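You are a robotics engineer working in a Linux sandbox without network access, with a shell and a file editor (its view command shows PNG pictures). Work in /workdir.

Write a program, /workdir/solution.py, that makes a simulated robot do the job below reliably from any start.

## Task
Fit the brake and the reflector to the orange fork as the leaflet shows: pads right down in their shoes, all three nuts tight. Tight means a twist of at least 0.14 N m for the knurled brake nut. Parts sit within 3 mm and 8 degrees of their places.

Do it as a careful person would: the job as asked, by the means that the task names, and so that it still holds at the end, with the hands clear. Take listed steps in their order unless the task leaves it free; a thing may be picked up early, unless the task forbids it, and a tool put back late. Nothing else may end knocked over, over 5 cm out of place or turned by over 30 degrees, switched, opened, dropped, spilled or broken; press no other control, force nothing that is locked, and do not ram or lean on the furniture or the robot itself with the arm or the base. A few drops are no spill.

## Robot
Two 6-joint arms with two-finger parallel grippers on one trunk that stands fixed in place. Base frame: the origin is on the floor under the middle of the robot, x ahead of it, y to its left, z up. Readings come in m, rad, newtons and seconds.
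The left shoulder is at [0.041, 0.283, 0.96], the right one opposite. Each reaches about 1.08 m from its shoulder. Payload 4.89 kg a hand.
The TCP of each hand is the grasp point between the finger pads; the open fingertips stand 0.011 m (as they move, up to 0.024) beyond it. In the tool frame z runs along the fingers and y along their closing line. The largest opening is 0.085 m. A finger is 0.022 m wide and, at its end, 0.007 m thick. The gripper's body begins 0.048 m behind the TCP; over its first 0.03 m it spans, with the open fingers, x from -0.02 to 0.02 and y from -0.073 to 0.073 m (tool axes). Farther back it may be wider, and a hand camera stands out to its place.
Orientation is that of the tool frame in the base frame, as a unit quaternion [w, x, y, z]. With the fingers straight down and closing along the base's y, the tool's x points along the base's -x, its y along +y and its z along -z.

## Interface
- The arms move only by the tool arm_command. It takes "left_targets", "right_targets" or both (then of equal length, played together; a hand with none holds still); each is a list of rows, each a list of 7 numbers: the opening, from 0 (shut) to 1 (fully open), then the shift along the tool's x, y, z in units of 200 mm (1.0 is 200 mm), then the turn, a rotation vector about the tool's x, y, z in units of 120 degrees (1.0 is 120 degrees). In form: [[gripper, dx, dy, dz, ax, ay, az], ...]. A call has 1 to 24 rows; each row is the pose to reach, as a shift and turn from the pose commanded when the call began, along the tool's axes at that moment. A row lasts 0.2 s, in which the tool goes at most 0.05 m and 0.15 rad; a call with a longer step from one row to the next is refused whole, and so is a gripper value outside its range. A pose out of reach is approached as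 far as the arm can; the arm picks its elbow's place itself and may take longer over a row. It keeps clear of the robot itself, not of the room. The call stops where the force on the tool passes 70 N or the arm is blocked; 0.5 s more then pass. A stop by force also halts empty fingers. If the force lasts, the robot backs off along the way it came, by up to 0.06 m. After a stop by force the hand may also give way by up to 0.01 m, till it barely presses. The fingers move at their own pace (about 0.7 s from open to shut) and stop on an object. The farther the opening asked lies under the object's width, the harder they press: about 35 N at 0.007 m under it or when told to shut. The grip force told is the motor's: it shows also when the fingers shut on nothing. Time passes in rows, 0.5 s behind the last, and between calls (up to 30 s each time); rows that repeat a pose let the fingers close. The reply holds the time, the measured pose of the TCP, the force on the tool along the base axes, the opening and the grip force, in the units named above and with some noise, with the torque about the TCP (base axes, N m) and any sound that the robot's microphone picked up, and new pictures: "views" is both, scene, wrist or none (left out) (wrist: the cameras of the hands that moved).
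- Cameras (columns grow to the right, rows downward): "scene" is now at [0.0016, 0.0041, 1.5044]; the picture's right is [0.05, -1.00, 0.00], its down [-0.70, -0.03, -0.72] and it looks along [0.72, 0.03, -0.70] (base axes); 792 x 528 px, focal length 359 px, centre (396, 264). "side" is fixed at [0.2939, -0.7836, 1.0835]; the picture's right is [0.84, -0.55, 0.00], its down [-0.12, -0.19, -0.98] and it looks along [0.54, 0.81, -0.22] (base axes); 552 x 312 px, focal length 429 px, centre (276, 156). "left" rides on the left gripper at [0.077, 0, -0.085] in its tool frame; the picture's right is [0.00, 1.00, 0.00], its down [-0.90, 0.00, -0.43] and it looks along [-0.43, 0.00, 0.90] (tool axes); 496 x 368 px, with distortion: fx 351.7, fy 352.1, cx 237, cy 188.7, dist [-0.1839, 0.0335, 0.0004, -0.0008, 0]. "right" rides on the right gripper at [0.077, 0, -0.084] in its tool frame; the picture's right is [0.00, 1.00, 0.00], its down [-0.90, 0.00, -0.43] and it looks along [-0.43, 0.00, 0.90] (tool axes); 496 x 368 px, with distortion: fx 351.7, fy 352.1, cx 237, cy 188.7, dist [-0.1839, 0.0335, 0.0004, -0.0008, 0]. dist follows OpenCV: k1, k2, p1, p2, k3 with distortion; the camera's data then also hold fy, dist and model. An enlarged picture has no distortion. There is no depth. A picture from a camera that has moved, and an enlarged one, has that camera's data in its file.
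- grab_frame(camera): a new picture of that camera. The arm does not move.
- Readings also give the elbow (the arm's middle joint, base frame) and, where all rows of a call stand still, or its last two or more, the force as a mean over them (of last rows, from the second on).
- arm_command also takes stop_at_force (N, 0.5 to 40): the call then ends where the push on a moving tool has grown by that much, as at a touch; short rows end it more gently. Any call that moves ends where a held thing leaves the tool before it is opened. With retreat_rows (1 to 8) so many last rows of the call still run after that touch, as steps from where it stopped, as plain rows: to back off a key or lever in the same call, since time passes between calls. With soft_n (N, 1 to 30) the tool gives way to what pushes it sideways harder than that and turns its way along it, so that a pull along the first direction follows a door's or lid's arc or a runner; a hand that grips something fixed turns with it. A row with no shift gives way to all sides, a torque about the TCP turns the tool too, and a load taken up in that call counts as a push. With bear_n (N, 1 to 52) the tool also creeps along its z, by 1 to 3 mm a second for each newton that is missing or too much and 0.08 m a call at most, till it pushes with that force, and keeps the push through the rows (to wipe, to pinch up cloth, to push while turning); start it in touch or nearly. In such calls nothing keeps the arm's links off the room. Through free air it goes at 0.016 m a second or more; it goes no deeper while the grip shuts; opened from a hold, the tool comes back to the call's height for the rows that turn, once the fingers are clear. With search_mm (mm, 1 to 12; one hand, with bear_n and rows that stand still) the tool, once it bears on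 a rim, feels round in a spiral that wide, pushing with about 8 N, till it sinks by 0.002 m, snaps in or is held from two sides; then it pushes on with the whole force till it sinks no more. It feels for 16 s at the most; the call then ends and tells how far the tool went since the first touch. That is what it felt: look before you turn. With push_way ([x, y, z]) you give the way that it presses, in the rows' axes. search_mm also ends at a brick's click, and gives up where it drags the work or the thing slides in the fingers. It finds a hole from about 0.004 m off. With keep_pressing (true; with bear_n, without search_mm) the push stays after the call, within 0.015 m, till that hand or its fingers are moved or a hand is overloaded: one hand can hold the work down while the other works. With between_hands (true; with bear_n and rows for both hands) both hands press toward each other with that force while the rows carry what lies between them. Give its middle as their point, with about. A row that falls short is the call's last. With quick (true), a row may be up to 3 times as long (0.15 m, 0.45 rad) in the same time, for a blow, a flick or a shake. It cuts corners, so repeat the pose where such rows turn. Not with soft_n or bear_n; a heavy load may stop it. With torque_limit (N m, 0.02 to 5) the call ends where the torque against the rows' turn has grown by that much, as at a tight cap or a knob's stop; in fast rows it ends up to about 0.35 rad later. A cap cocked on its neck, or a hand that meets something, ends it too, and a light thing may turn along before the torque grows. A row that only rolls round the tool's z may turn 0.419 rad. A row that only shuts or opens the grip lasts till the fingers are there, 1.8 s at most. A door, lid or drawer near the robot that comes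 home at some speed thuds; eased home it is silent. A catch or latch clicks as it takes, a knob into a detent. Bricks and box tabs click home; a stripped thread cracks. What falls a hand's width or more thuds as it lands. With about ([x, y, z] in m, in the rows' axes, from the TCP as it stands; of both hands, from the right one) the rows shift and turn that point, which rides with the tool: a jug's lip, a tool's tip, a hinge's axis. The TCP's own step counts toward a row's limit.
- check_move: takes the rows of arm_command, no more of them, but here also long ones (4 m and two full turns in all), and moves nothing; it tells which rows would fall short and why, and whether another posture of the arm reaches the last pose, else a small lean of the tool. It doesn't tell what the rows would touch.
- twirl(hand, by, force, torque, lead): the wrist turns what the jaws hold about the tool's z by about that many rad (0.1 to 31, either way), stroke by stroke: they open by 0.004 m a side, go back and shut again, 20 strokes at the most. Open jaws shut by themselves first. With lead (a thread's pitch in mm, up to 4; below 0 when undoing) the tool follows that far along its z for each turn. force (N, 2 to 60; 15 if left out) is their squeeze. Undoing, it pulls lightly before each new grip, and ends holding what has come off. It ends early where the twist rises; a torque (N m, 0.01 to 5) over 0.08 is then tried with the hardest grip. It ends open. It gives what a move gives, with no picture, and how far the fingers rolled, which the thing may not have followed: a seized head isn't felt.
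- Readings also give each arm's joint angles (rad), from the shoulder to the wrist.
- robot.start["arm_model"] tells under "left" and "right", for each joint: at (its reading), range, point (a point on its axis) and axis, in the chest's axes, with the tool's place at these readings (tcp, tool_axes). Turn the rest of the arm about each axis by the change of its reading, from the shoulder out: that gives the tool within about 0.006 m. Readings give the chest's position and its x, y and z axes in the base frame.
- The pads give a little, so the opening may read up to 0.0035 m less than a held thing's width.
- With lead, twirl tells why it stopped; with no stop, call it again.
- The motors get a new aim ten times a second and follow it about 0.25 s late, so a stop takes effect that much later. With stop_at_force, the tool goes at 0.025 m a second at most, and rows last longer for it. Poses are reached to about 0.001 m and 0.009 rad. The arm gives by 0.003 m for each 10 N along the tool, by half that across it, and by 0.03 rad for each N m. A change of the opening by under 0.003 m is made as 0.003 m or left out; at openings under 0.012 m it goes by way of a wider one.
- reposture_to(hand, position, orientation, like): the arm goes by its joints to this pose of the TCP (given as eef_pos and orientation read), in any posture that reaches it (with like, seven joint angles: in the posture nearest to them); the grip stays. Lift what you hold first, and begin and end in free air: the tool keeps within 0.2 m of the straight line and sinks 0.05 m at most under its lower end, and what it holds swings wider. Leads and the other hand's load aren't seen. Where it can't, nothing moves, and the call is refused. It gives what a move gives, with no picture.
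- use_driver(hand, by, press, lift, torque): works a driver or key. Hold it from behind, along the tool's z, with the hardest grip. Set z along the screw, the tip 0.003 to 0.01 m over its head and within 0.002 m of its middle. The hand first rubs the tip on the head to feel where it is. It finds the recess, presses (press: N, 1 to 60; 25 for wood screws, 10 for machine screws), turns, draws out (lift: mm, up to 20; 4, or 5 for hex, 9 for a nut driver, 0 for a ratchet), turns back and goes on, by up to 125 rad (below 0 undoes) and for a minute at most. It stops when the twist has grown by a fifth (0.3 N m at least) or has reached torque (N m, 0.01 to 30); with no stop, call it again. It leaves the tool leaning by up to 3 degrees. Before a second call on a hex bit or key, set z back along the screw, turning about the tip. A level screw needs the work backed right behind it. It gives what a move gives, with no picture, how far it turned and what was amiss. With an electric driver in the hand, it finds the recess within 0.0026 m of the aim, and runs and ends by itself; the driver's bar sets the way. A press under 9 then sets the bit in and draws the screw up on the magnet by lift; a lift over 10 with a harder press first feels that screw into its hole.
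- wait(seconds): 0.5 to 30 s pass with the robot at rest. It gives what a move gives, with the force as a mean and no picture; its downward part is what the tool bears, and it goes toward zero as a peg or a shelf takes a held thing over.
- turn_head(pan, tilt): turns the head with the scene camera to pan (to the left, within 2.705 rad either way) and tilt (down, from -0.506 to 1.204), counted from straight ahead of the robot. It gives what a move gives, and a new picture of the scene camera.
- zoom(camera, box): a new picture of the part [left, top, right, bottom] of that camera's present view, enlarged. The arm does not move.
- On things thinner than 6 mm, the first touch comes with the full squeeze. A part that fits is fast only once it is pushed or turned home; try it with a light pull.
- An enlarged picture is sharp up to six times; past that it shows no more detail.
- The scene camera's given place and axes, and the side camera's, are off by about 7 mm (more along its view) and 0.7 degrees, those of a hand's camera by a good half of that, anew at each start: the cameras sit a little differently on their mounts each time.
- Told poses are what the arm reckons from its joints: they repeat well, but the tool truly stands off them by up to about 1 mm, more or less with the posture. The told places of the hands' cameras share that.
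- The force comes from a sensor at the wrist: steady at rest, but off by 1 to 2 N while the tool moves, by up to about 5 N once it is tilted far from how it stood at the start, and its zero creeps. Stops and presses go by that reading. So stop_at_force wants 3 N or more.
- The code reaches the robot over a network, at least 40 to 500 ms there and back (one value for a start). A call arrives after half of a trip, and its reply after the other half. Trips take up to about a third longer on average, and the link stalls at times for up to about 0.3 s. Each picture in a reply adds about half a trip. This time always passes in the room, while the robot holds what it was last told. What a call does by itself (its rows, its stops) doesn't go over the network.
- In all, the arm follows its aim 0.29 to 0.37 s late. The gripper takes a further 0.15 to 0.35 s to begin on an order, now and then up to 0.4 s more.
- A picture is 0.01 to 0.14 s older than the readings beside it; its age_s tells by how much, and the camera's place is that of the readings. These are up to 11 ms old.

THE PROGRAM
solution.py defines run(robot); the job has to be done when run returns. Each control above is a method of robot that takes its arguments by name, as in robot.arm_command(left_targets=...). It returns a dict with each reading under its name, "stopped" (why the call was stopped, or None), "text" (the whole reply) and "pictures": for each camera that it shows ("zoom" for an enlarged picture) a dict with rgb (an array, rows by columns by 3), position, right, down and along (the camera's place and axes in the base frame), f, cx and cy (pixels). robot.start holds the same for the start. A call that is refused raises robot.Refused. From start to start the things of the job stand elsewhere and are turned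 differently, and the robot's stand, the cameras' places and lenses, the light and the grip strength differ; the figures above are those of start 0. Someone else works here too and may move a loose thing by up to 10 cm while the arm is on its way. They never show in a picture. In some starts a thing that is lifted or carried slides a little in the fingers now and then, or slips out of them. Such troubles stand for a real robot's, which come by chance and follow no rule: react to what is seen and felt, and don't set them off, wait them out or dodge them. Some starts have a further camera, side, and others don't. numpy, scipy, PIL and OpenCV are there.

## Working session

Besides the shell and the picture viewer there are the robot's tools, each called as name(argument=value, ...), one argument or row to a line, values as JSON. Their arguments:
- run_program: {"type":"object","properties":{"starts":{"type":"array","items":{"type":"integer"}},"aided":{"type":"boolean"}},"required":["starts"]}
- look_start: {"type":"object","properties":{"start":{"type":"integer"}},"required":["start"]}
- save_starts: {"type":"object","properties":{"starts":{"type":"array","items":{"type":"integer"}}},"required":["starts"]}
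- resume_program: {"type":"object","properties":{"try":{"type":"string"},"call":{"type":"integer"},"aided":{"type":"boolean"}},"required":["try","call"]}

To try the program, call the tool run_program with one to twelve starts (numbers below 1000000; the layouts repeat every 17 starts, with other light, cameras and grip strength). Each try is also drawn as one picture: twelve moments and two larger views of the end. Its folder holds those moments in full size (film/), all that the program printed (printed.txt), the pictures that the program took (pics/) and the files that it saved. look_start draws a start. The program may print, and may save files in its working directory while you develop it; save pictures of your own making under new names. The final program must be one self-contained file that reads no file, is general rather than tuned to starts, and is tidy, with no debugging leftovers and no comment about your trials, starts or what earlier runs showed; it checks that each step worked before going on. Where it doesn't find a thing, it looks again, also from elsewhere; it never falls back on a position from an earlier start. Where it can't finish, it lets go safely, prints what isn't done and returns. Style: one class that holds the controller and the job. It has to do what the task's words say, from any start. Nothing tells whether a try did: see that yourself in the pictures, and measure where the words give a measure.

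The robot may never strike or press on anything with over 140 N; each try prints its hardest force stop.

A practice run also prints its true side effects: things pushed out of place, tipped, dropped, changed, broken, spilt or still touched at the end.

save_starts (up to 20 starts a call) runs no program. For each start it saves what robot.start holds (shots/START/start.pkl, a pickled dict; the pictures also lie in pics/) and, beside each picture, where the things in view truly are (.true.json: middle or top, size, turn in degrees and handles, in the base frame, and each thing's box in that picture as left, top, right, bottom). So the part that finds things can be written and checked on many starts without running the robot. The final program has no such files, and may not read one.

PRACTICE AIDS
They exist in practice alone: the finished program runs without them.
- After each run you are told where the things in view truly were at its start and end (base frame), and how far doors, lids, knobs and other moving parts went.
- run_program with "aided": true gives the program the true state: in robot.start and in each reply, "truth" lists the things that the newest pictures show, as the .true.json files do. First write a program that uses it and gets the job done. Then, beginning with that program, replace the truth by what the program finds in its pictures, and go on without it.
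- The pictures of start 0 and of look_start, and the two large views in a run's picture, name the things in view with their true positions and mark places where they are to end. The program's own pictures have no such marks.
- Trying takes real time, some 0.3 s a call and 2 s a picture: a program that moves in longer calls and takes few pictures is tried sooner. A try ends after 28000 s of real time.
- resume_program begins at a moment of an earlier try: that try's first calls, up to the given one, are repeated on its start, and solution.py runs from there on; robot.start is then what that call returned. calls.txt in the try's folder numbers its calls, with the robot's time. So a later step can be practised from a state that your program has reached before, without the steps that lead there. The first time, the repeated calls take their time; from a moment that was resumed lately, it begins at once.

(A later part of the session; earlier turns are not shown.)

```bash
cd /workdir && sed -n 351,700p src/e_job.py
```

```text
        return (square, rival) if rival > score - 0.03 else (pose, score)

    def measure_load(self):
        """See how the part lies in the fingers. One view tells little along its line of sight, so that stays."""
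        part, tool, (across, _, along) = self.load, self.tool(self.hand), PINCH - self.eye[self.hand][:3, 3]
        guess, pinch, screens = tool @ self.grip, tool @ shift(*PINCH) @ turn(y=np.arctan2(across, along)), self.screens()
        view = self.look((guess @ part.middle)[:3, 3], part.size + 12)
        slid = fit_blob(view, part.shape, part.colour, guess, np.array([2.5, 0.6, 0.5, 0.03, 0.17, 0.13]), pinch)
        poses = np.array([fit([view], part.shape, pose, np.array([0.8, 0.6, 0.3, 0.01, 0.02, 0.03]), pinch, screens)[0]
                          for pose in (guess, slid)])
        gain = min(way * np.diff(edge_scores([view], part.shape, poses[::way], 0.4, screens))[0] for way in (1, -1))
        self.grip = inv(tool) @ poses[int(gain > 0.05)]

    def measure_base(self, base, views, point):
        """See where the fork, a stand or a fitted part is near a point."""
        if base is self.board:
            return
        is_part = any(base is part for part in self.parts)
        pose, score = fit(views, base.shape, self.kit @ base.pose,
                          np.array([1.5, 1.5, 0.8, 0, 0, 0.04 if is_part else 0.001]), shift(*point), self.screens(base))
        if score < 0.35:
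            raise RuntimeError(f"the {base.name} can't be made out")
        if is_part:
            base.pose = inv(self.kit) @ pose
        else:
            self.kit = pose @ inv(base.pose)

    def place_of(self, seat, height=0.0):
        return self.kit @ pose_on(seat, height)

    def height_over(self, seat):
        return (self.tool(self.hand) @ self.grip - self.place_of(seat))[2, 3]

    def check_seat(self, part, seat):
        """See how far down its way to a seat a part has come that was just let go."""
        point = (self.place_of(seat) @ part.middle)[:3, 3]
        self.opening[self.hand] = 70
        views = self.look_twice(self.aim[self.hand], point, part.size + 22)
        part.pose = pose_on(seat)
        self.measure_base(seat.base, views, point)
        part.pose, least = None, 0.42
        for height in np.arange(0, seat.depth / 2 + 6, 4):
            pose, score = self.measure_part(part, views, pose_on(seat, height), 1, 2, 0.02)
            if score > least:
                part.pose, least = pose, score + 0.05
            if least > 0.65:
                break
        if part.pose is None:
            self.lose(part, self.place_of(seat))

    # ---- handling

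    def come_to(self, part, plan):
        """Bring the open hand over a part, and see where it lies now."""
        self.use(plan.hand)
        middle = (part.pose @ part.middle)[:3, 3]
        views = self.inspect(middle, part.size + 14, 2, 170)
        tool = self.kit @ part.pose @ plan.turned @ plan.grasp
        self.opening[self.hand] = 70
        self.travel(shift(*45 * self.approach(tool)) @ tool, land=False)
        views.append(self.look(carry(self.kit, middle[None])[0], part.size + 10))
        pose, score = self.measure_part(part, views, part.pose, 2, 1, 0.01 if part.is_round else 0.05)
        if score < 0.38:
            self.lose(part, self.kit @ part.pose)
        part.pose = self.measure_part(part, views[-1:], pose, 0.6, 0.1, 0.002)[0] @ plan.turned

    def take(self, part, plan, seat):
        """Grip a part; a flat one on the board is taken with the fingertips down on the wood."""
        self.come_to(part, plan)
        tool = self.kit @ part.pose @ plan.grasp
        way = self.approach(tool)
        part.misses.append(part.pose @ plan.grasp)
        self.set_opening(plan.width + 6)
        self.settle(shift(*20 * way) @ tool, inv(plan.grasp), 0, 0.7)
        goal, idle = shift(*-20 * way) @ self.aim[self.hand], self.force()
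        if self.move(goal, 2.5, stop_at_force=5) and norm((self.tool(self.hand) - goal)[:3, 3]) > 2:
            raise RuntimeError(f"the fingers met something beside the {part.name}")
        if heights(part, part.pose).max() < 7:
            self.bear_down(idle, 3)
        self.set_opening(0)
        self.load, self.width, self.origin = part, plan.width, make_seat(self.board, part.pose, 0)
        self.grip = twist(untwist(inv(self.tool(self.hand)) @ tool) * [1, 0, 1, 0, 1, 0]) @ inv(plan.grasp)
        for stand in (seat, *part.stands):
            if is_caught(part, stand):
                self.origin = make_seat(stand.base, stand.pose @ turn(z=offset(part, stand)[5]), stand.depth, stand.drop)

    def line_up(self, seat, spin, aside):
        """Bring the held part right over a seat, by what the camera shows of both."""
        part, point = self.load, self.place_of(seat, seat.depth - 8)[:3, 3]
        views = self.look_twice(self.place_of(seat, seat.depth + 12) @ spin @ inv(self.grip), point, 30 + part.size / 2)
        self.measure_load()
        self.measure_base(seat.base, views, point)
        home = pose_on(seat, seat.drop) @ spin @ inv(self.grip)
        if seat is not self.origin and self.clearance(self.hand, home, self.width, self.obstacles()) < -3:
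            raise RuntimeError(f"the {part.name} has slid too far in the fingers")
        hover = shift(*aside) @ self.place_of(seat, seat.depth + 5) @ spin @ inv(self.grip)
        self.travel(shift(z=6) @ hover)
        self.settle(hover, self.grip, part.size / 2, 0.35 + part.size / 500)

    def slide(self, seat, height, step, **options):
        """Move the held part along its way to a seat, to this height over it."""
        way = (self.kit @ seat.base.pose)[:3, 2] * (height - self.height_over(seat))
        return self.move(shift(*way) @ self.aim[self.hand], step, **options)

    def bear_down(self, idle, force):
        """Press down in short steps, giving way to the side; says whether the part slid on."""
        caught = self.tool(self.hand)[2, 3]
        for _ in range(14):
            push = self.force() - idle
            if push[2] > force:
                break
            if push[2] < 2 and self.tool(self.hand)[2, 3] < caught - 2.5:
                return True
            step = np.clip(0.15 * (force - push[2]), 0.6, 1.4)
            self.move(shift(*(0.12 * push[:2]).clip(-0.6, 0.6), -step) @ self.aim[self.hand])
        return False

    def insert(self, seat, push):
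        """Lower the held part onto a seat; says whether it has gone so far that it may be let go."""
        idle = self.force()
        for _ in range(6):
            if not self.slide(seat, seat.drop if seat.drop and not seat.threaded else -5, 0.8, stop_at_force=4):
                break
            if self.height_over(seat) < seat.drop + 1.5 and not push:
                break
            if not self.bear_down(idle, max(push, 7)):
                break
        if seat.threaded:
            return self.catch_thread(seat, idle)
        return -4 < self.height_over(seat) < max(seat.drop + 3, seat.depth / 2)

    def catch_thread(self, seat, idle):
        """Turn the nut that rests on its stud; says whether it then holds against a light pull."""
        self.follow(swung(self.place_of(seat), self.aim[self.hand], 0, -FIRST_TURN))
        for _ in range(7):
            self.move(shift(z=1.5) @ self.aim[self.hand])
            if (self.force() - idle)[2] < -3.5:
                return True
        return False

    def place(self, seat, spin):
        """Bring the held part onto a seat, feeling round a little at need; says whether it got there."""
        for count, aside in enumerate(((0, 0), (0, 0), (0.9, 0), (-0.9, 0), (0, 0.9), (0, -0.9))):
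            if count:
                self.slide(seat, seat.depth + 10, 5)
            self.line_up(seat, spin, aside)
            if self.insert(seat, seat.push):
                return True
        return False

    def swing(self, turning, end, opening, **options):
        """Set the opening, then swing the hand round a nut's axis to this angle from mid stroke."""
        tool, aim = turning.axis @ turning.grasp, self.aim[self.hand]
        start = untwist(inv(turning.axis) @ aim @ inv(turning.grasp))[5]
        poses = [aim] * int(opening != self.opening[self.hand]) + list(swung(turning.axis, tool, start, end)[1:])
        self.play([(pose, opening) for pose in poses], **options)

    def run_down(self, turning, turns):
        """Turn a nut clockwise, stroke by stroke; a side pull from it shows where its axis truly is."""
        self.swing(turning, -turning.swing, NUT_WIDTH + 6)
        idle = self.force()
        for _ in range(max(2, round(turns * np.pi / turning.swing))):
            self.swing(turning, turning.swing, NUT_WIDTH + 6)
            self.take_bearings(0.7)
            self.swing(turning, -turning.swing, 0, torque_limit=0.45)
            turning.axis = shift(*(0.04 * (self.force() - idle)[:2]).clip(-0.3, 0.3)) @ turning.axis

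    def twist_held(self, turning):
        """The most twist that the nut takes as the fingers turn on it, less the sensor's own reading."""
        angles, twists = np.linspace(20, -20, 13) * DEG, []
        for opening in (NUT_WIDTH + 6, 0):
            self.swing(turning, angles[0], NUT_WIDTH + 6)
            for angle in angles:
                self.swing(turning, angle, opening)
                lever = (self.tool(self.hand) - turning.axis)[:3, 3] / 1000
                twists.append(self.reply[f"{self.hand}_torque"][2] + np.cross(lever, self.force())[2])
        idle, gripping = np.reshape(twists, (2, -1))
        return np.convolve(gripping - np.polyval(np.polyfit(angles, idle, 1), angles), np.ones(3) / 3, "valid").max()

    def reach_nut(self, nut, seat):
        """Bring the open fingers round a nut on its stud; gives the plan for turning it."""
        plan = self.plan_strokes(nut, seat)
        self.use(plan.hand)
        views = self.inspect(nut.pose[:3, 3], 35, 3, 170)
        self.measure_base(seat.base, views, (self.kit @ nut.pose)[:3, 3])
        pose, score = self.measure_part(nut, views, nut.pose, 1, 2, 0)
        if score < 0.42:
            self.lose(nut, self.kit @ nut.pose)
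        nut.pose = pose
        plan.axis = self.kit @ shift(*pose[:2, 3], pose_on(seat)[2, 3])
        self.opening[self.hand] = NUT_WIDTH + 8
        self.travel(shift(z=20) @ plan.axis @ plan.grasp)
        if self.move(plan.axis @ plan.grasp, 2.5, stop_at_force=5):
            raise RuntimeError("the fingers met something beside the nut")
        return plan

    def screw(self, nut, seat):
        """Run a nut down its thread and tighten it with the hardest grip; says whether it is down and fast."""
        turning = self.reach_nut(nut, seat)
        for turns in (offset(nut, seat)[2] / PITCH + 0.7, 1.2, 1.2):
            if nut.twist < SURELY_TIGHT:
                self.run_down(turning, turns)
                nut.twist = max(nut.twist, self.twist_held(turning))
        self.draw_off(NUT_WIDTH)
        self.check_seat(nut, seat)
        return nut.twist > 0.7 * TIGHT and offset(nut, seat)[2] < 2.5

    def draw_off(self, width):
        """Open the fingers from a thing of this width and take them away."""
        self.set_opening(width + 6)
        self.move(shift(*35 * self.approach(self.aim[self.hand])) @ self.aim[self.hand], 12)

    def let_go(self, seat):
        """Open the fingers from the held part, and see how it has come to lie on this seat."""
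        part, self.load = self.load, None
        part.pose = inv(self.kit) @ self.tool(self.hand) @ self.grip
        if seat is not self.origin:
            part.misses.clear()
        self.draw_off(self.width)
        self.check_seat(part, seat)

    def carry_on(self, part, seat):
        """Carry a part to its seat, or to where it can be gripped better for that."""
        plan, part.nudges = self.route(part, seat), 0
        if plan is None:
            self.lose(part, self.kit @ part.pose, "can't be gripped where it lies")
        self.take(part, plan, seat)
        self.slide(self.origin, self.origin.depth + 15, 5)
        if not self.place(plan.seat, plan.spin):
            raise RuntimeError(f"the {part.name} won't go into its place")
        self.let_go(plan.seat)

    def nudge(self, part, seat):
        """Grip a part that is on its way down to its seat, turn it true and press it home."""
        part.nudges += 1
        plan = self.plan(part, self.pickings(part, part.pose), self.placings(part, seat))
        if plan is not None:
            self.take(part, plan, seat)
            askew = 0 if part.is_round else offset(part, seat)[5]
            self.follow(swung(self.place_of(seat), self.aim[self.hand], 0, -askew, 0.02))
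            self.insert(seat, seat.push * (1 + part.nudges))
            self.let_go(seat)

    def recover(self):
        """After a mishap, back off, measure the kit anew, and put back what is still held."""
        self.take_bearings(0)
        if self.load is None:
            self.draw_off(min(self.gap(self.hand), 79))
        else:
            self.move(shift(z=50) @ self.aim[self.hand], 5, stop_at_force=15)
        self.find_kit()
        if self.load is not None:
            self.place(self.origin, np.eye(4))
            self.let_go(self.origin)

    def advance(self, part, seat):
        """Take the next step in fitting a part; says whether it is fitted."""
        if part.pose is None:
            self.search(part, seat)
        if is_on(part, seat):
            return not seat.threaded or self.screw(part, seat)
        if is_caught(part, seat) and part.nudges < 2 and not seat.threaded:
            self.nudge(part, seat)
        else:
            self.carry_on(part, seat)
        return False

    def put_on(self, part, seat):
        """Fit a part, going on after each mishap."""
        trouble, part.fitted, part.nudges = None, False, 0
        for _ in range(18):
            try:
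                if trouble is not None:
                    self.recover()
                trouble = None
                part.fitted = self.advance(part, seat)
                if part.fitted:
                    return
            except (RuntimeError, self.robot.Refused) as error:
                trouble = error
        raise RuntimeError(trouble or f"the {part.name} won't go right down")

    # ---- the job

    def steps(self):
        """The leaflet's parts in order, each with its seat. An arm is set true again once it has its pad."""
        def on_studs(parts, z, **more):
            return [(part, make_seat(self.fork, stud @ shift(z=z), 43 - z, **more)) for part, stud in zip(parts, (FAR, NEAR))]

        arms = on_studs(self.arms, 0, play=2.2, slew=1.5 * DEG)
        pads = [(part, make_seat(arm, shift(30, 23.4 * side, -33) @ turn(z=(side < 0) * np.pi), 49, push=10, play=2.2))
                for part, arm, side in zip(self.pads, self.arms, (-1, 1))]
        return [*arms, pads[0], arms[0], pads[1], arms[1],
                *on_studs(self.washers, 16, drop=9, play=4), *on_studs(self.sleeves, 18, drop=2),
                (self.booster, make_seat(self.fork, shift(z=96), 13)),
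                *on_studs(self.nuts, 35, drop=5, play=9, threaded=True),
                (self.reflector, make_seat(self.fork, CROWN, 13, play=2.5, slew=5 * DEG)),
                (self.nuts[2], make_seat(self.fork, CROWN @ shift(z=3), 10, drop=5, play=9, threaded=True))]

    def lay_down(self):
        """Lower what is still held till it touches, and open the fingers."""
        if self.load is not None:
            self.move(shift(z=-400) @ self.aim[self.hand], 4, stop_at_force=4)
            self.load = None
            self.draw_off(self.width)

    def give_up(self, why):
        """Let go safely, take the hands away and say what isn't done."""
        for action in [self.recover] * (self.load is not None) + [self.lay_down, self.park]:
            with contextlib.suppress(RuntimeError, self.robot.Refused):
                action()
        print(f"Stopped: {why}. Not fitted:", ", ".join(part.name for part in self.parts if not part.fitted))

    def work(self):
        """Do the leaflet's steps in order, then take the hands away."""
        steps = self.steps()
        try:
            self.survey()
            for done, (part, seat) in enumerate(steps, 1):
                self.put_on(part, seat)
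                if not any(later.base is part for _, later in steps[done:]):
                    part.pose = pose_on(seat)
            self.park()
        except (RuntimeError, LookupError, self.robot.Refused) as trouble:
            self.give_up(trouble)
        for nut in self.nuts:
            if nut.fitted and nut.twist < TIGHT:
                print(f"A nut may not be tight: the fingers slipped on it at {nut.twist:.3f} N m.")


def run(robot):
    BrakeFitter(robot).work()
```

```bash
cd /workdir && cat dev/harness.py dev/z2.py dev/quick.py dev/full.py dev/hard.py dev/tr.sh; diff solution_034.py dev/job.py
```

```text
# ================= dev harness
import pickle,time,os,traceback,inspect as _ins
np.set_printoptions(precision=2,suppress=True,linewidth=170)
import builtins
def print(*a):
    with open('log.txt','a') as f: builtins.print(*a,file=f)
    if str(a[0]).startswith(('Stopped','RESULT')): builtins.print(*a)
_S=Record(n=0,calls=0,job=None,t0=time.time(),truth=[])
def _draw(view,items,screens=(),up=1.):
    im=(255*(view.rgb/255.)**.75).astype('u1')
    for m,T,col in items:
        k=visible(view,m,T,screens);uv=project(view,carry(T,m.points[k]))
        for u,v in uv: cv2.circle(im,(int(u*16),int(v*16)),12,col,-1,cv2.LINE_AA,4)
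    return im
_fit=fit
def _things(r):
    T=r.get('truth')
    return [] if not T else T['things'] if isinstance(T,dict) else T
def _err(shape,T):
    j=_S.job;p=[p for p in j.parts if p.shape is shape]
    if not p or j.kit is None: return ''
    p=p[0];c=carry(T,((shape.points.min(0)+shape.points.max(0))/2)[None])[0]
    L=[t for t in _S.truth if p.name.split()[0] in t['name'] and not(p.name=='booster' and 'sleeve' in t['name']) and not(p.name=='reflector' and 'nut' in t['name'])]
    if not L: return ''
    t=min(L,key=lambda t:norm(1000*np.array(t['centre'])-c));e=(c-1000*np.array(t['centre']))@j.kit[:3,:3]
    yw='' if p.is_round else f" dyaw {(np.degrees(np.arctan2(T[1,0],T[0,0]))-t['yaw']+180)%360-180:.0f}"
    return f"err {np.round(e,1)}{yw} tilt {np.degrees(np.arccos(T[2,2].clip(-1,1))):.0f}/{t.get('tilt')}"
def fit(views,shape,guess,slack,about=None,screens=()):
    T,q=_fit(views,shape,guess,slack,about,screens);_S.n+=1
    f=_ins.currentframe().f_back;who=f.f_code.co_name
    while who.startswith('<') or who=='measure_part': f=f.f_back;who=f.f_code.co_name
    ab=guess if about is None else about;d=untwist(inv(ab)@T@inv(guess)@ab)*[1,1,1,57.3,57.3,57.3]
    print(f'  fit{_S.n:03d} {who} q={q:.2f}',np.round(d,1),_err(shape,T))
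    if views: cv2.imwrite(f'f{_S.n:03d}_{who}.jpg',_draw(views[0],[(shape,T,(0,255,0))],screens)[...,::-1],[1,88])
    if who=='measure_load': _S.ml=not getattr(_S,'ml',False)
    if (_S.ml if who=='measure_load' else q<.5 and who!='measure_loose'): pickle.dump(([Record(**{**v.__dict__,'edges':None,'image':None}) for v in views],shape,guess,slack,about,screens),open(f'f{_S.n:03d}.pkl','wb'))
    return T,q
class _Robot:
    def __init__(s,r): s._r=r;s.start=r.start;s.Refused=r.Refused
    def __getattr__(s,k):
        def f(**a):
            r=getattr(s._r,k)(**a);_S.calls+=1
            if _things(r): _S.truth=_things(r)
            if r.get('stopped'): print(f'  STOP call {_S.calls}:',r['stopped'][:110])
            if 'sound' in r or 'hear' in r.get('text','').lower(): print(f'  SOUND call {_S.calls}:',r.get('sound'))
            return r
        return f
def _trace(name):
    g=getattr(BrakeFitter,name,None)
    if g is None: return
    def f(s,*a,**k):
        t=time.time()
        try: r=g(s,*a,**k)
        except (RuntimeError,LookupError) as e:
            if not hasattr(e,'told'): e.told=1;print(f'{_S.calls} t={s.reply["time_s"]:.0f} TROUBLE in {name}: {e}'+('' if type(e) in(RuntimeError,LookupError) else traceback.format_exc()))
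            raise
        arg=' '.join(x.name for x in a if hasattr(x,'name'))
        if name=='route' and r is None: txt='NONE'
        elif name in('plan','route'):
            txt= f'cost {r.cost:.2f} {r.hand} w{r.width} seat {r.seat.base.name} '
            if r.cost<np.inf:
                txt+=f'g{np.round(carry(r.grasp,PINCH[None])[0])} '
                for T in (s.kit@(a[1] if name=='plan' else a[0].pose)@r.turned@r.grasp,s.kit@pose_on(r.seat)@r.spin@r.grasp):
                    txt+=f'[lean {np.degrees(np.arccos(-T[2,2].clip(-1,1))):.0f} az {np.degrees(np.arctan2(T[1,2],T[0,2])):.0f} camz {T[2,0]:.1f} spare {reach(r.hand,T):.0f}]'
        elif name=='plan_strokes': T=s.kit@a[1].base.pose@a[1].pose@r.grasp;txt=f'{r.hand} swing {r.swing/DEG:.0f} lean {np.degrees(np.arccos(-T[2,2].clip(-1,1))):.0f} az {np.degrees(np.arctan2(T[1,2],T[0,2])):.0f} camz {T[2,0]:.1f} spare {reach(r.hand,T):.0f}'
        else: txt='' if r is None else f'{len(r)} found' if isinstance(r,list) else str(r)[:60]
        if name in('put_on','survey'): save(s)
        if name=='check_seat': txt=f'off {np.round(offset(a[0],a[1])*[1,1,1,57.3,57.3,57.3],1)}'
        h=s.hand;print(f'{_S.calls} t={s.reply["time_s"]:.0f} {name} {arg}: {txt}'+('' if name in('plan','route') else f' gap {s.gap(h):.1f} F {s.force()}')+(f' h {s.height_over(a[0]):.1f}' if name in('slide','insert') else '')+f' ({time.time()-t:.0f}s)')
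        return r
    setattr(BrakeFitter,name,f)
for _n in 'survey calibrate find_kit spot route take line_up slide bear_down insert check_seat put_on screw search confirm nudge recover plan_strokes catch_thread twist_held'.split(): _trace(_n)
_KEEP='aim opening lens eye mount hand kit grip width'.split()
def save(j):
    d={k:getattr(j,k,None) for k in _KEEP};parts=[(p.pose,p.fitted,p.last_seen,p is j.load) for p in j.parts]
    pickle.dump((d,parts,_S.calls,_S.n),open(f'state{_S.calls}.pkl','wb'));print('SAVED',_S.calls)
def begin(robot,state=None):
    r=_Robot(robot)
    if state is None: _S.job=BrakeFitter(r);return _S.job
    j=BrakeFitter.__new__(BrakeFitter);d,parts,_S.calls,_S.n=pickle.load(open('/workdir/runs/'+state,'rb'));j.__dict__.update(d);j.robot=r;j.reply=robot.start
    j.lay_out();j.load=None;_S.job=j
    for p,(p.pose,p.fitted,p.last_seen,held) in zip(j.parts,parts):
        if held: j.load=p
    return j
def show(j,tag=''):
    h=j.hand;print(tag,_S.calls,'tcp',(inv(j.kit)@j.tool(h))[:3,3],'F',j.force(),'T',np.round(j.reply[h+'_torque'],3).tolist(),'gap',round(j.gap(h),1),j.reply[h+'_grasp_force'])
def snap(j,name,point=None,half=None):
    v=j.look(None if point is None else carry(j.kit,np.array([point],float))[0],half);cv2.imwrite(name+'.jpg',_draw(v,[])[...,::-1]);return v
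def tru(j):
    r=j.robot.grab_frame(camera=j.hand)
    for t in r['truth']['things'] if isinstance(r['truth'],dict) else r['truth']:
        if 'nut' in t['name'] and t['centre'][2]>.8: print('   truth',t['centre'],t['yaw'],t['tilt'])
def yaw(j,point):
    r=j.robot.grab_frame(camera=j.hand);T=r['truth']['things'] if isinstance(r['truth'],dict) else r['truth']
    T=[t for t in T if 'nut' in t['name'] and norm(1000*np.array(t['centre'][:2])-point[:2])<10]
    return (T[0]['yaw'],T[0]['centre']) if T else None
def tz(j,axis): return j.reply[f"{j.hand}_torque"][2] + np.cross((j.tool(j.hand) - axis)[:3, 3] / 1000, j.force())[2]
def ang(j,axis,tool): return untwist(inv(axis) @ j.tool(j.hand) @ inv(tool) @ axis)[5]
def verdict(j):
    if 'truth' not in j.robot.start: return
    seen={}
    for x in (20,135):
        j.inspect(np.array([x,0,80]),60,1,260)
        for cam in (j.hand,'scene'):
            r=j.robot.grab_frame(camera=cam)
            for t in r['truth']['things'] if isinstance(r['truth'],dict) else r['truth']: seen[t['name'],tuple(t['centre'])]=t
    jig=[t for t in seen.values() if t['name']=='fork jig']
    K=shift(*1000*np.array(jig[0]['centre'][:2]),739)@turn(z=jig[0]['yaw']*DEG)@shift(-2.5) if jig else j.kit
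    for t in sorted(seen.values(),key=lambda t:t['name']):
        print('TRUE',t['name'],np.round(carry(inv(K),1000*np.array([t['centre']]))[0]),(t['yaw']-(jig[0]['yaw'] if jig else -90)+180)%360-180,t.get('tilt'))
    j.park()
import re
_N=int(re.search(r'start(\d+)',os.getcwd())[1]) if re.search(r'start(\d+)',os.getcwd()) else None
_follow=BrakeFitter.follow
def _f(s,poses,**o):
    p=s.load
    if p is not None and getattr(p,'drops',0)>0 and _S.final and _ins.currentframe().f_back.f_code.co_name=='travel':
        p.drops-=1;k=int(_S.rng.choice([3,4,4,5,5,6,6,7,9,10,13,18]));poses=poses[:k]
        _follow(s,poses);s.load=None;s.set_opening(s.width+14);s.load=p
        print('INJECT',p.name,'row',k,'at',(inv(s.kit)@s.tool(s.hand)@s.grip@p.middle)[:3,3])
        s.set_opening(0);return False
    return _follow(s,poses,**o)
BrakeFitter.follow=_f
_route=BrakeFitter.route
def _r(s,part,seat):
    r=_route(s,part,seat);_S.final=r is not None and r.seat is seat;return r
BrakeFitter.route=_r
_adv=BrakeFitter.advance
def _a(s,part,seat):
    if _S.calls>_S.limit: raise LookupError('dev limit')
    return _adv(s,part,seat)
BrakeFitter.advance=_a
def run(robot):
    j=begin(robot);st=j.steps();seed=int(abs(robot.start['pictures']['scene']['rgb'].astype(int).sum()))
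    n=_N if _N is not None else seed;_S.rng=np.random.default_rng(n);g=n%3;_S.final=False
    todo=[[(0,1),(1,1),(2,2),(4,2)],[(6,2),(8,2),(7,2),(9,2)],[(13,3),(14,3),(10,3)]][g];done=[]
    print('GROUP',g,_N,os.getcwd())
    try:
        j.survey()
        for k,d in todo:
            part,seat=st[k];part.drops=d;_S.limit=min(_S.calls+330,850)
            try: j.put_on(part,seat);done.append(k)
            except (RuntimeError,LookupError) as e:
                print('FAILED',k,part.name,e);done.append(-k-100)
                if j.load is not None: j.lay_down()
                continue
            if k>1: part.pose=pose_on(seat)
        j.park()
    except Exception: print('Stopped CRASH',traceback.format_exc()[-600:])
    print('RESULT',g,done,_S.calls,round(time.time()-_S.t0),round(time.process_time()))

def _screw(s,nut,seat):
    seat.pose=seat.pose@shift(z=offset(nut,seat)[2]);nut.twist=1;return True
BrakeFitter.screw=_screw
def _screw(s,nut,seat):
    seat.pose=seat.pose@shift(z=offset(nut,seat)[2]);nut.twist=1;return True
BrakeFitter.screw=_screw
def run(robot):
    j=begin(robot)
    try: j.work()
    except Exception: print('Stopped CRASH',traceback.format_exc()[-600:])
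    print('RESULT',sum(p.fitted for p in j.parts),round(time.time()-_S.t0),round(time.process_time()))
    if j.load is None: verdict(j)
def run(robot):
    j=begin(robot)
    try: j.work()
    except Exception: print('Stopped CRASH',traceback.format_exc()[-600:])
    print('RESULT',sum(p.fitted for p in j.parts),round(time.time()-_S.t0),round(time.process_time()))
    if j.load is None: verdict(j)
from plancheck import *
# layout, step, x, y, heading, lie index (lying+propped)
CASES=[(11,2,61,-27,0,3),(11,4,100,-73,0,0),(11,4,100,-73,90,0),(12,6,-1,-61,0,0),(12,8,204,-245,-108,1),(13,14,117,-32,0,0),(14,2,-122,-145,-49,0),(14,2,-122,-145,-49,1),(14,2,-122,-145,41,1),(14,4,-98,-149,10,3),
(16,13,317,26,198,3),(16,14,208,43,0,0),(0,4,76,13,0,3),(1,9,44,-21,184,1),(10,6,-30,0,0,0),(10,8,-166,-158,246,1),(11,13,148,54,-38,3),(11,14,198,116,180,1)]
def case(n,k,x,y,hd,li):
    j=make(n);st=j.steps()
    for part,seat in st[:k]: part.pose=pose_on(seat)
    part,seat=st[k];part.pose=shift(x,y,ground(np.r_[x,y,0.],0))@turn(z=hd*DEG)@(part.lying+part.propped)[li];return j,part,seat
def one(a):
    j,part,seat=case(*a);L=[];t=time.time();c=j.part_clearance(part,part.pose,j.obstacles(part))
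    P=j.pickings(part,part.pose);r=j.plan(part,P,P)
    ok=solve(j,part,seat,L.append)
    return f'{a} {part.name} clear {c:.1f} reachable {[int((P[h].costs<9e9).any(1).sum()) for h in HANDS]} pick {r is not None} steps {len(L) if ok else None} {time.time()-t:.0f}s'
if __name__=='__main__':
    from multiprocessing import Pool
    for r in Pool(2).imap(one,CASES): print(r,flush=True)
#!/bin/bash
# tr.sh RUN : troubles and retries
for d in /workdir/runs/$1_start*; do echo -n "${d##*start}: "; grep -E "TROUBLE|twist_held|INJECT|FAILED|insert.*False|nudge" $d/log.txt | sed 's/ gap.* h / h/; s/ gap.*//; s/ ([0-9]*s)//; s/ t=[0-9]* TROUBLE in//; s/ t=[0-9]*//; s/ is not where.*/ lost/; s/  */ /g; s/\(\.[0-9][0-9][0-9]\)[0-9]*/\1/; s/: the / /; s/twist_held : //; s/insert : False/miss/; s/can.t be gripped where it lies/nogrip/; /INJECT/s/\.[0-9]*//g' | awk '{k=$0; sub(/^[0-9]+ /,"",k); if(k!=l) printf "%s | ", $0; l=k}' | cut -c1-${W:-900}; echo; done | grep -v '^$'
1393,1396c1393,1395
<     def stroke(self, turning):
<         """Go back open, grip and turn clockwise; a side pull from the nut shows where its axis truly is."""
<         self.swing(turning, turning.swing, NUT_WIDTH + 6)
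<         self.take_bearings(0.7)
---
>     def run_down(self, turning, turns):
>         """Turn a nut clockwise, stroke by stroke; a side pull from it shows where its axis truly is."""
>         self.swing(turning, -turning.swing, NUT_WIDTH + 6)
1398,1399c1397,1401
<         self.swing(turning, -turning.swing, 0, torque_limit=0.45)
<         turning.axis = shift(*(0.04 * (self.force() - idle)[:2]).clip(-0.3, 0.3)) @ turning.axis
---
>         for _ in range(max(2, round(turns * np.pi / turning.swing))):
>             self.swing(turning, turning.swing, NUT_WIDTH + 6)
>             self.take_bearings(0.7)
>             self.swing(turning, -turning.swing, 0, torque_limit=0.45)
>             turning.axis = shift(*(0.04 * (self.force() - idle)[:2]).clip(-0.3, 0.3)) @ turning.axis
1435,1436c1437
<                 for _ in range(max(2, round(turns * np.pi / turning.swing))):
<                     self.stroke(turning)
---
>                 self.run_down(turning, turns)
```

```bash
cd /workdir && dev/tr.sh 033; echo; W=1200 dev/tr.sh 035; cat dev/plancheck.py | head -50; cat dev/dropcheck.py
```

```text
101: 
179: 
48: 183 nudge clamp arm:  | 478 line_up reflector lost | 
54: 
55: 184 nudge clamp arm:  | 
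57: 154 nudge cradle arm:  | 
58: 178 nudge clamp arm:  | 381 miss h6.7 | 454 line_up nut lost | 
60: 180 nudge clamp arm:  | 242 line_up washer lost | 476 line_up nut lost | 
66: 209 nudge clamp arm:  | 396 line_up booster lost | 
67: 
79: 498 line_up nut lost | 
96: 244 nudge clamp arm:  | 

402: INJECT clamp arm row 9 at [152 -84 89] | 65 line_up clamp arm lost | INJECT cradle arm row 5 at [-248 -186 176] | 170 line_up cradle arm lost | 255 check_seat cradle arm lost | INJECT pad row 4 at [-136 -157 150] | 395 line_up pad lost | INJECT pad row 13 at [ 59 -27 149] | 475 line_up pad lost | 709 put_on: dev limit | FAILED 2 pad dev limit | INJECT pad row 18 at [ 62 -63 123] | 725 line_up pad lost | INJECT pad row 4 at [ 62 -63 123] | 767 line_up pad lost | 865 put_on: dev limit | FAILED 4 pad dev limit | 
403: INJECT washer row 7 at [ -9 -80 139] | 66 line_up washer lost | 108 slide washer lost | INJECT washer row 4 at [ -1 -64 134] | 157 line_up washer lost | 387 put_on: dev limit | FAILED 6 washer dev limit | INJECT sleeve row 3 at [ -64 -129 145] | 401 line_up sleeve lost | INJECT sleeve row 18 at [114 -51 132] | 468 line_up sleeve lost | 738 put_on: dev limit | FAILED 8 sleeve dev limit | INJECT washer row 9 at [ -7 -158 55] | 752 line_up washer lost | INJECT washer row 5 at [ -10 -150 119] | 793 line_up washer lost | 833 slide washer lost | 888 put_on: dev limit | FAILED 7 washer dev limit | 888 put_on: dev limit | FAILED 9 sleeve dev limit | 
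404: INJECT reflector row 18 at [223 28 98] | 65 line_up reflector lost | INJECT reflector row 5 at [ 211 -176 93] | 165 line_up reflector lost | INJECT reflector row 6 at [ 198 -157 106] | 203 line_up reflector lost | INJECT nut row 6 at [ 147 -133 53] | 274 line_up nut lost | INJECT nut row 10 at [138 -53 97 ] | 313 line_up nut lost | INJECT nut row 5 at [137 -50 102] | 357 line_up nut lost | 390 take: stopped in row 3 (right hand) held thing left the tool; the commanded pose is now the measured one | 408 take: stopped in row 3 (right hand) force on the tool passed its limit at 75 N (the readings are from after the stop); the commanded pose is now the measured one | 425 take fingers met something beside the nut | 442 take: stopped in row 3 (right hand) held thing left the tool; the commanded pose is now the measured one | 464 take fingers met something beside the nut | 481 take nut lost | 593 put_on: dev limit | FAILED 14 nut dev limit | INJECT booster row 9 at [-131 -6 134] | 607 line_up booster lost | 873 search booster is nowhere to be seen | FAILED 10 booster the booster is nowhere to be seen | 
405: INJECT clamp arm row 5 at [ 317 -177 83] | 64 line_up clamp arm lost | INJECT cradle arm row 13 at [-210 -157 150 ] | 162 line_up cradle arm lost | INJECT pad row 4 at [-145 -163 135] | 334 line_up pad lost | 651 put_on: dev limit | FAILED 2 pad dev limit | INJECT pad row 4 at [ -97 -149 149] | 666 line_up pad lost | 872 put_on: dev limit | FAILED 4 pad dev limit | 
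406: INJECT washer row 10 at [ -55 -147 124] | 66 line_up washer lost | INJECT washer row 3 at [ -78 -191 118] | 104 line_up washer lost | INJECT sleeve row 10 at [-21 -75 130] | 171 line_up sleeve lost | INJECT sleeve row 3 at [ -9 -78 126] | 211 line_up sleeve lost | INJECT washer row 6 at [ -8 -165 49] | 283 line_up washer lost | INJECT washer row 18 at [ -0 -122 62] | 327 line_up washer lost | 364 take: stopped in row 1 (left hand) held thing left the tool; the commanded pose is now the measured one | 386 line_up washer lost | 420 slide washer lost | 460 take: stopped in row 1 (left hand) held thing left the tool; the commanded pose is now the measured one | 485 slide washer lost | 597 take: stopped in row 1 (left hand) held thing left the tool; the commanded pose is now the measured one | 607 put_on: dev limit | FAILED 7 washer dev limit | INJECT sleeve row 5 at [ -12 -121 114] | 621 line_up sleeve lost | INJECT sleeve row 6 at [ -16 -105 43] | 658 line_up sleeve lost | 
407: INJECT reflector row 4 at [313 10 88] | 68 line_up reflector lost | INJECT reflector row 4 at [268 19 91] | 108 line_up reflector lost | 144 take fingers met something beside the reflector | 392 put_on: dev limit | FAILED 13 reflector dev limit | INJECT nut row 9 at [ 158 -116 51] | 410 line_up nut lost | INJECT nut row 5 at [ 156 -102 95] | 453 line_up nut lost | INJECT nut row 9 at [187 11 97 ] | 495 line_up nut lost | 739 put_on: dev limit | FAILED 14 nut dev limit | INJECT booster row 18 at [ 3 -19 133] | 756 line_up booster lost | 1028 search booster is nowhere to be seen | FAILED 10 booster the booster is nowhere to be seen | 
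408: INJECT clamp arm row 5 at [ 130 -124 150 ] | 65 line_up clamp arm lost | INJECT cradle arm row 7 at [-322 -146 170] | 137 line_up cradle arm lost | INJECT pad row 3 at [-164 -175 164] | 204 line_up pad lost | 255 miss h16.8 | 275 miss h16.2 | INJECT pad row 4 at [-137 -155 149] | 315 line_up pad lost | INJECT pad row 13 at [ 77 13 149] | 402 line_up pad lost | 726 put_on: dev limit | FAILED 4 pad dev limit | 
409: INJECT washer row 4 at [ -63 -179 139 ] | 64 line_up washer lost | INJECT washer row 5 at [ -50 -108 75 ] | 103 line_up washer lost | INJECT sleeve row 6 at [-56 -84 69] | 172 line_up sleeve lost | INJECT sleeve row 5 at [-59 -69 96 ] | 210 line_up sleeve lost | INJECT washer row 13 at [ -24 -136 65] | 308 line_up washer lost | 343 slide washer lost | INJECT washer row 3 at [ -35 -128 75 ] | 382 line_up washer lost | 437 check_seat washer lost | 476 slide washer lost | 542 slide sleeve lost | 727 miss h5.7 | INJECT sleeve row 9 at [ 7 -90 130] | 758 line_up sleeve lost | INJECT sleeve row 13 at [ 42 -47 111] | 798 line_up sleeve lost | 852 put_on: dev limit | FAILED 9 sleeve dev limit | 
410: INJECT reflector row 5 at [282 17 89] | 65 line_up reflector lost | INJECT reflector row 6 at [214 0 93] | 129 line_up reflector lost | 535 put_on: dev limit | FAILED 13 reflector dev limit | INJECT nut row 18 at [ 140 -110 64] | 550 line_up nut lost | INJECT nut row 13 at [148 -81 46] | 589 line_up nut lost | INJECT nut row 10 at [132 -53 97] | 630 line_up nut lost | INJECT booster row 13 at [ 1 -17 133] | 713 line_up booster lost | INJECT booster row 10 at [ 79 16 152] | 762 line_up booster lost | 916 slide booster lost | 924 put_on: dev limit | FAILED 10 booster dev limit | 
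417: INJECT clamp arm row 4 at [ 143 -204 103] | 64 line_up clamp arm lost | INJECT cradle arm row 18 at [ -79 -106 163] | 138 line_up cradle arm lost | 231 check_seat cradle arm lost | INJECT pad row 4 at [-156 -169 149] | 309 line_up pad lost | INJECT pad row 6 at [ -80 -119 149] | 416 line_up pad lost | INJECT pad row 5 at [ 10 -95 106 ] | 539 line_up pad lost | INJECT pad row 10 at [ 63 -64 125] | 616 line_up pad lost | 
418: INJECT washer row 6 at [ -21 -104 139] | 66 line_up washer lost | INJECT washer row 5 at [-19 -49 135] | 108 line_up washer lost | 144 slide washer lost | 189 line_up washer lost | 398 put_on: dev limit | FAILED 6 washer dev limit | INJECT sleeve row 5 at [ -56 -117 144] | 412 line_up sleeve lost | INJECT sleeve row 18 at [-18 -50 144] | 450 line_up sleeve lost | 740 put_on: dev limit | FAILED 8 sleeve dev limit | INJECT washer row 7 at [ -3 -154 52] | 755 line_up washer lost | 790 slide washer lost | 870 put_on: dev limit | FAILED 7 washer dev limit | 870 put_on: dev limit | FAILED 9 sleeve dev limit | 
419: INJECT reflector row 10 at [148 25 119] | 64 line_up reflector lost | 381 put_on: dev limit | FAILED 13 reflector dev limit | INJECT nut row 18 at [187 11 97] | 396 line_up nut lost | 447 take fingers met something beside the nut | 729 put_on: dev limit | FAILED 14 nut dev limit | INJECT booster row 10 at [-113 -14 133] | 744 line_up booster lost | INJECT booster row 10 at [-72 -24 162] | 783 line_up booster lost | 818 take fingers met something beside the booster | 871 put_on: dev limit | FAILED 10 booster dev limit | 
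from off import *
def kit_of(n):
    b=[t for t in truth(n) if t['name']=='brake booster'][0]['centre']
    return shift(1000*b[0],1000*b[1]-344,739)@turn(z=-np.pi/2)
def txt(s,part,r,start):
    if r.cost==np.inf: return 'NONE'
    t=f'{r.cost:.2f} {r.hand[0]} w{r.width} {r.seat.base.name} '
    for T in (s.kit@start@r.turned@r.grasp,s.kit@pose_on(r.seat)@r.spin@r.grasp):
        t+=f'[l{np.degrees(np.arccos(-T[2,2].clip(-1,1))):.0f} az{np.degrees(np.arctan2(T[1,2],T[0,2])):.0f} c{T[2,0]:.1f} sp{reach(r.hand,T):.0f}]'
    return t+str(np.round(carry(r.grasp,PINCH[None])[0]))
def make(n):
    j=BrakeFitter(R0(n));j.kit=kit_of(n);j.hand='left'
    for a,side in zip(j.arms,(-1,1)):
        t=[t for t in truth(n) if t['name'].startswith(a.name[:5])][0];c=(a.shape.points.min(0)+a.shape.points.max(0))/2
        a.pose=inv(j.kit)@shift(*1000*np.array(t['centre']))@turn(z=t['yaw']*DEG)@turn(y=8*DEG*(t['tilt']>40))@turn(x=side*t['tilt']*DEG)@shift(*-c)
        if t['tilt']>40: a.pose=shift(z=max(0,-heights(a,a.pose).min()))@a.pose
    return j
def solve(j,part,seat,out):
    for _ in range(6):
        t=time.time()
        r=j.route(part,seat)
        if r is None: out(f'  {part.name:11s} NO GRIP {time.time()-t:.0f}s');return False
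        out(f'  {part.name:11s} '+txt(j,part,r,part.pose)+f' {time.time()-t:.0f}s');part.pose=pose_on(r.seat);j.hand=r.hand
        if r.seat is seat: return True
def one(n):
    j=make(n);L=[f'START {n} {j.kit[:3,3]}']
    for part,seat in j.steps():
        if is_on(part,seat): continue
        solve(j,part,seat,L.append);part.pose=pose_on(seat)
        if seat.threaded:
            t=time.time();r=j.plan_strokes(part,seat);T=j.kit@part.pose@r.grasp;j.hand=r.hand
            L.append(f'     strokes {r.hand} swing {r.swing/DEG:.0f} lean {np.degrees(np.arccos(-T[2,2].clip(-1,1))):.0f} az {np.degrees(np.arctan2(T[1,2],T[0,2])):.0f} camz {T[2,0]:.1f} spare {reach(r.hand,T):.0f} {time.time()-t:.0f}s')
    return '\n'.join(L)
if __name__=='__main__':
    from multiprocessing import Pool
    for r in Pool(os.cpu_count()).imap(one,list(map(int,sys.argv[1:])) or range(17)): print(r,flush=True)
from plancheck import *
def case(n,k,seed):
    rng=np.random.default_rng(seed*1000+k*17+n);j=make(n);st=j.steps()
    for part,seat in st[:k]: part.pose=pose_on(seat)
    part,seat=st[k];home=part.pose[:2,3].copy();L=[0,3] if len(part.lying)==4 else range(len(part.lying));li=L[seed%len(L)]
    while 1:
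        xy=home+(pose_on(seat)[:2,3]-home)*rng.uniform(0,1)+rng.normal(size=2)*25
        P=shift(*xy,ground(np.r_[xy,0],0))@turn(z=rng.uniform(0,6.3))@part.lying[li]
        if j.part_clearance(part,P,j.obstacles(part))>.5 and abs(heights(part,P).min())<1: break
    part.pose=P;return j,part,seat,li
def one(a):
    n,k,seed=a;j,part,seat,li=case(*a);P=part.pose;L=[];t=time.time();ok=solve(j,part,seat,L.append)
    return (n,k),ok,len(L),time.time()-t,f's{seed} lie{li} {np.round((P@part.middle)[:2,3]).astype(int).tolist()} hd{np.degrees(np.arctan2(*(P@inv(part.lying[li]))[1::-1,0])):.0f}'
if __name__=='__main__':
    from multiprocessing import Pool
    ev=lambda s:list(map(int,s.split(',')))
    for key,g in itertools.groupby(Pool(2).imap(one,list(itertools.product(ev(sys.argv[1]),ev(sys.argv[2]),range(int(sys.argv[3]))))),lambda r:r[0]):
        g=list(g);print(key,'steps',[r[2] for r in g if r[1]],f'max {max(r[3] for r in g):.0f}s','FAIL',[r[4] for r in g if not r[1]],flush=True)
```

```bash
cd /workdir && ls runs | sed 's/_start.*//' | sort -u | tr '\n' ' '; du -sh runs; df -h /workdir | tail -1; ls runs/034_start306; for d in runs/034_*; do echo $d $(wc -l < $d/calls.txt) $(tail -1 $d/calls.txt | cut -c1-80); done; head -5 runs/034_start306/calls.txt | cut -c1-200
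```

```text
002 003 004 005 006 007 008 009 010 011 012 013 014 015 016 017 018 019 020 021 022 023 024 025 026 027 028 029 030 031 032 033 034 035 23G	runs
/dev/vda        252G   24G   58G  30% /
calls.txt
film
film.png
pics
printed.txt
solution.py
runs/034_start306 797 797 1652.5 s arm_command
runs/034_start307 1083 1083 2106.8 s arm_command
runs/034_start308 878 878 1947.7 s arm_command
runs/034_start309 917 917 1878.7 s arm_command
runs/034_start310 997 997 1962.2 s arm_command
runs/034_start311 933 933 1903.3 s arm_command
runs/034_start314 852 852 1989.4 s arm_command
runs/034_start316 869 869 2046.4 s arm_command
runs/034_start317 958 958 1965.6 s arm_command
runs/034_start318 939 939 2047.9 s arm_command
runs/034_start319 872 872 1824.3 s arm_command
runs/034_start320 841 841 1880.8 s arm_command
1 4.7 s arm_command
2 5.7 s arm_command
3 10.0 s arm_command
4 10.9 s arm_command
5 12.1 s turn_head
```

```bash
cd /workdir && for r in 024 025 028 029 030 031 032 033; do for d in runs/${r}_start*; do [ -f $d/log.txt ] && grep -v "  fit" $d/log.txt | grep -B3 -A1 "left the tool" | grep -v INJECT | cut -c1-110 | sed "s/^/${d##*runs\/} /" | grep -E "take |STOP|TROUBLE" | cut -c1-130; done; done 2>/dev/null | head -90; sed -n 1,3p runs/033_start48/calls.txt
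```

```text
024_start0   STOP call 748: stopped in row 1 (right hand): the held thing left the tool; the commanded pose is now the me
024_start0 748 t=1595 TROUBLE in line_up: the nut is not where it should be
024_start12 332 t=584 take nut:  gap 17.1 F [-0.9  0.2  3.3] (9s)
024_start12   STOP call 333: stopped in row 5 (left hand): the held thing left the tool; the commanded pose is now the mea
024_start2   STOP call 618: stopped in row 1 (left hand): the held thing left the tool; the commanded pose is now the mea
024_start2 618 t=1199 TROUBLE in line_up: the nut is not where it should be
024_start5 390 t=667 take booster:  gap 20.1 F [ 0.3  2.  -0.1] (17s)
024_start5   STOP call 392: stopped in row 2 (right hand): the held thing left the tool; the commanded pose is now the me
024_start5 392 t=670 TROUBLE in line_up: the booster is not where it should be
025_start215 104 t=210 take clamp arm:  gap 18.0 F [-0.3 -0.5  0.9] (27s)
025_start215   STOP call 106: stopped in row 5 (right hand): the held thing left the tool; the commanded pose is now the me
025_start215 106 t=213 TROUBLE in line_up: the clamp arm is not where it should be
025_start215 182 t=367 take cradle arm:  gap 18.0 F [-0.9  0.6  1.1] (32s)
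025_start215   STOP call 184: stopped in row 9 (left hand): the held thing left the tool; the commanded pose is now the mea
025_start215 184 t=371 TROUBLE in line_up: the cradle arm is not where it should be
025_start35 92 t=185 take cradle arm:  gap 23.1 F [-4.7 -4.   7.4] (35s)
025_start35   STOP call 94: stopped in row 4 (left hand): the held thing left the tool; the commanded pose is now the meas
025_start35 94 t=188 TROUBLE in line_up: the cradle arm is not where it should be
025_start53 503 t=908 take nut:  gap 17.7 F [-0.4 -0.4  0. ] (22s)
025_start53   STOP call 505: stopped in row 10 (left hand): the held thing left the tool; the commanded pose is now the me
025_start71 382 t=823 take booster:  gap 18.2 F [ 1.5 -0.1  2.2] (23s)
025_start71   STOP call 384: stopped in row 5 (left hand): the held thing left the tool; the commanded pose is now the mea
025_start71 384 t=827 TROUBLE in line_up: the booster is not where it should be
025_start71 416 t=891 take booster:  gap 18.9 F [-6.2 -0.3  3.6] (19s)
025_start71   STOP call 418: stopped in row 4 (left hand): the held thing left the tool; the commanded pose is now the mea
025_start71 418 t=895 TROUBLE in line_up: the booster is not where it should be
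025_start71 450 t=959 take booster:  gap 17.9 F [0.9 0.3 2. ] (19s)
025_start71   STOP call 452: stopped in row 6 (left hand): the held thing left the tool; the commanded pose is now the mea
025_start71 452 t=963 TROUBLE in line_up: the booster is not where it should be
028_start179 304 t=673 take washer:  gap 17.2 F [-0.4  1.3 -1.4] (25s)
028_start179   STOP call 307: stopped in row 18 (left hand): the held thing left the tool; the commanded pose is now the me
028_start179 307 t=684 TROUBLE in line_up: the washer is not where it should be
028_start179   STOP call 338: stopped in row 9 (left hand): the force on the tool changed by as much as was asked; the comm
028_start179 339 t=759 take washer:  gap 0.0 F [-0.5  1.1  2. ] (41s)
028_start179   STOP call 340: stopped in row 4 (left hand): the held thing left the tool; the commanded pose is now the mea
028_start179 340 t=761 TROUBLE in slide: the washer is not where it should be
028_start179   STOP call 372: stopped in row 9 (left hand): the force on the tool changed by as much as was asked; the comm
028_start179   STOP call 373: stopped in row 1 (left hand): the held thing left the tool; the commanded pose is now the mea
028_start179 373 t=842 TROUBLE in take: stopped in row 1 (left hand): the held thing left the tool; the commanded pose is n
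028_start179   STOP call 393: stopped in row 9 (left hand): the force on the tool changed by as much as was asked; the comm
028_start179   STOP call 394: stopped in row 1 (left hand): the held thing left the tool; the commanded pose is now the mea
028_start179 394 t=895 TROUBLE in take: stopped in row 1 (left hand): the held thing left the tool; the commanded pose is n
028_start179   STOP call 414: stopped in row 9 (left hand): the force on the tool changed by as much as was asked; the comm
028_start179 415 t=951 take washer:  gap 0.0 F [-2.9 -1.1  4.5] (41s)
028_start179   STOP call 416: stopped in row 3 (left hand): the held thing left the tool; the commanded pose is now the mea
028_start179 416 t=953 TROUBLE in slide: the washer is not where it should be
028_start179   STOP call 446: stopped in row 9 (left hand): the force on the tool changed by as much as was asked; the comm
028_start179 447 t=1027 take washer:  gap 0.0 F [-0.9  0.4  1.9] (41s)
028_start179   STOP call 448: stopped in row 3 (left hand): the held thing left the tool; the commanded pose is now the mea
028_start179 448 t=1028 TROUBLE in slide: the washer is not where it should be
028_start179   STOP call 479: stopped in row 9 (left hand): the force on the tool changed by as much as was asked; the comm
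028_start179 480 t=1109 take washer:  gap 0.0 F [-2.   1.4  1.6] (43s)
028_start179   STOP call 481: stopped in row 4 (left hand): the held thing left the tool; the commanded pose is now the mea
028_start179 481 t=1110 TROUBLE in slide: the washer is not where it should be
028_start21 63 t=136 take clamp arm:  gap 17.8 F [-0.5 -0.2  1.2] (38s)
028_start21   STOP call 65: stopped in row 3 (left hand): the held thing left the tool; the commanded pose is now the meas
028_start21 65 t=139 TROUBLE in line_up: the clamp arm is not where it should be
028_start21 225 t=455 take pad:  gap 7.7 F [-0.1 -0.5  1.6] (28s)
028_start21   STOP call 227: stopped in row 6 (left hand): the held thing left the tool; the commanded pose is now the mea
028_start21 740 t=1597 take reflector:  gap 52.2 F [-1.8 -0.4  1.7] (33s)
028_start21   STOP call 742: stopped in row 5 (right hand): the held thing left the tool; the commanded pose is now the me
028_start21 742 t=1600 TROUBLE in line_up: the reflector is not where it should be
028_start27 841 t=1973 take reflector:  gap 52.1 F [-2.5  0.2  2.6] (28s)
028_start27   STOP call 843: stopped in row 5 (right hand): the held thing left the tool; the commanded pose is now the me
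028_start48 132 t=265 take pad:  gap 11.6 F [-0.6 -0.7  0.1] (22s)
028_start48   STOP call 134: stopped in row 13 (left hand): the held thing left the tool; the commanded pose is now the me
028_start53 93 t=197 take cradle arm:  gap 18.0 F [ 0.6 -0.4 -0.1] (30s)
028_start53   STOP call 101: stopped in row 4 (left hand): the held thing left the tool; the commanded pose is now the mea
028_start53 101 t=209 TROUBLE in line_up: the cradle arm is not where it should be
028_start67 889 t=1794 take reflector:  gap 51.9 F [0.4 0.4 0.6] (28s)
028_start67   STOP call 890: stopped in row 4 (right hand): the held thing left the tool; the commanded pose is now the me
028_start67 890 t=1796 TROUBLE in slide: the reflector is not where it should be
029_start179   STOP call 308: stopped in row 17 (left hand): the force on the tool changed by as much as was asked; the com
029_start179   STOP call 310: stopped in row 3 (left hand): the held thing left the tool; the commanded pose is now the mea
029_start179   STOP call 353: stopped in row 16 (left hand): the force on the tool changed by as much as was asked; the com
029_start179   STOP call 356: stopped in row 4 (left hand): the held thing left the tool; the commanded pose is now the mea
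029_start179   STOP call 375: stopped in row 16 (left hand): the force on the tool changed by as much as was asked; the com
029_start179   STOP call 378: stopped in row 4 (left hand): the held thing left the tool; the commanded pose is now the mea
029_start179   STOP call 397: stopped in row 17 (left hand): the force on the tool changed by as much as was asked; the com
029_start179   STOP call 399: stopped in row 4 (left hand): the held thing left the tool; the commanded pose is now the mea
029_start179   STOP call 418: stopped in row 17 (left hand): the force on the tool changed by as much as was asked; the com
029_start179   STOP call 421: stopped in row 4 (left hand): the held thing left the tool; the commanded pose is now the mea
029_start179   STOP call 466: stopped in row 17 (left hand): the force on the tool changed by as much as was asked; the com
029_start179   STOP call 469: stopped in row 4 (left hand): the held thing left the tool; the commanded pose is now the mea
029_start179   STOP call 490: stopped in row 16 (left hand): the force on the tool changed by as much as was asked; the com
029_start179   STOP call 493: stopped in row 4 (left hand): the held thing left the tool; the commanded pose is now the mea
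029_start179   STOP call 511: stopped in row 11 (left hand): the force on the tool changed by as much as was asked; the com
029_start179   STOP call 514: stopped in row 3 (left hand): the held thing left the tool; the commanded pose is now the mea
030_start179   STOP call 314: stopped in row 3 (left hand): the held thing left the tool; the commanded pose is now the mea
030_start179   STOP call 332: stopped in row 15 (left hand): the force on the tool changed by as much as was asked; the com
1 4.7 s arm_command
2 5.6 s arm_command
3 10.0 s arm_command
```

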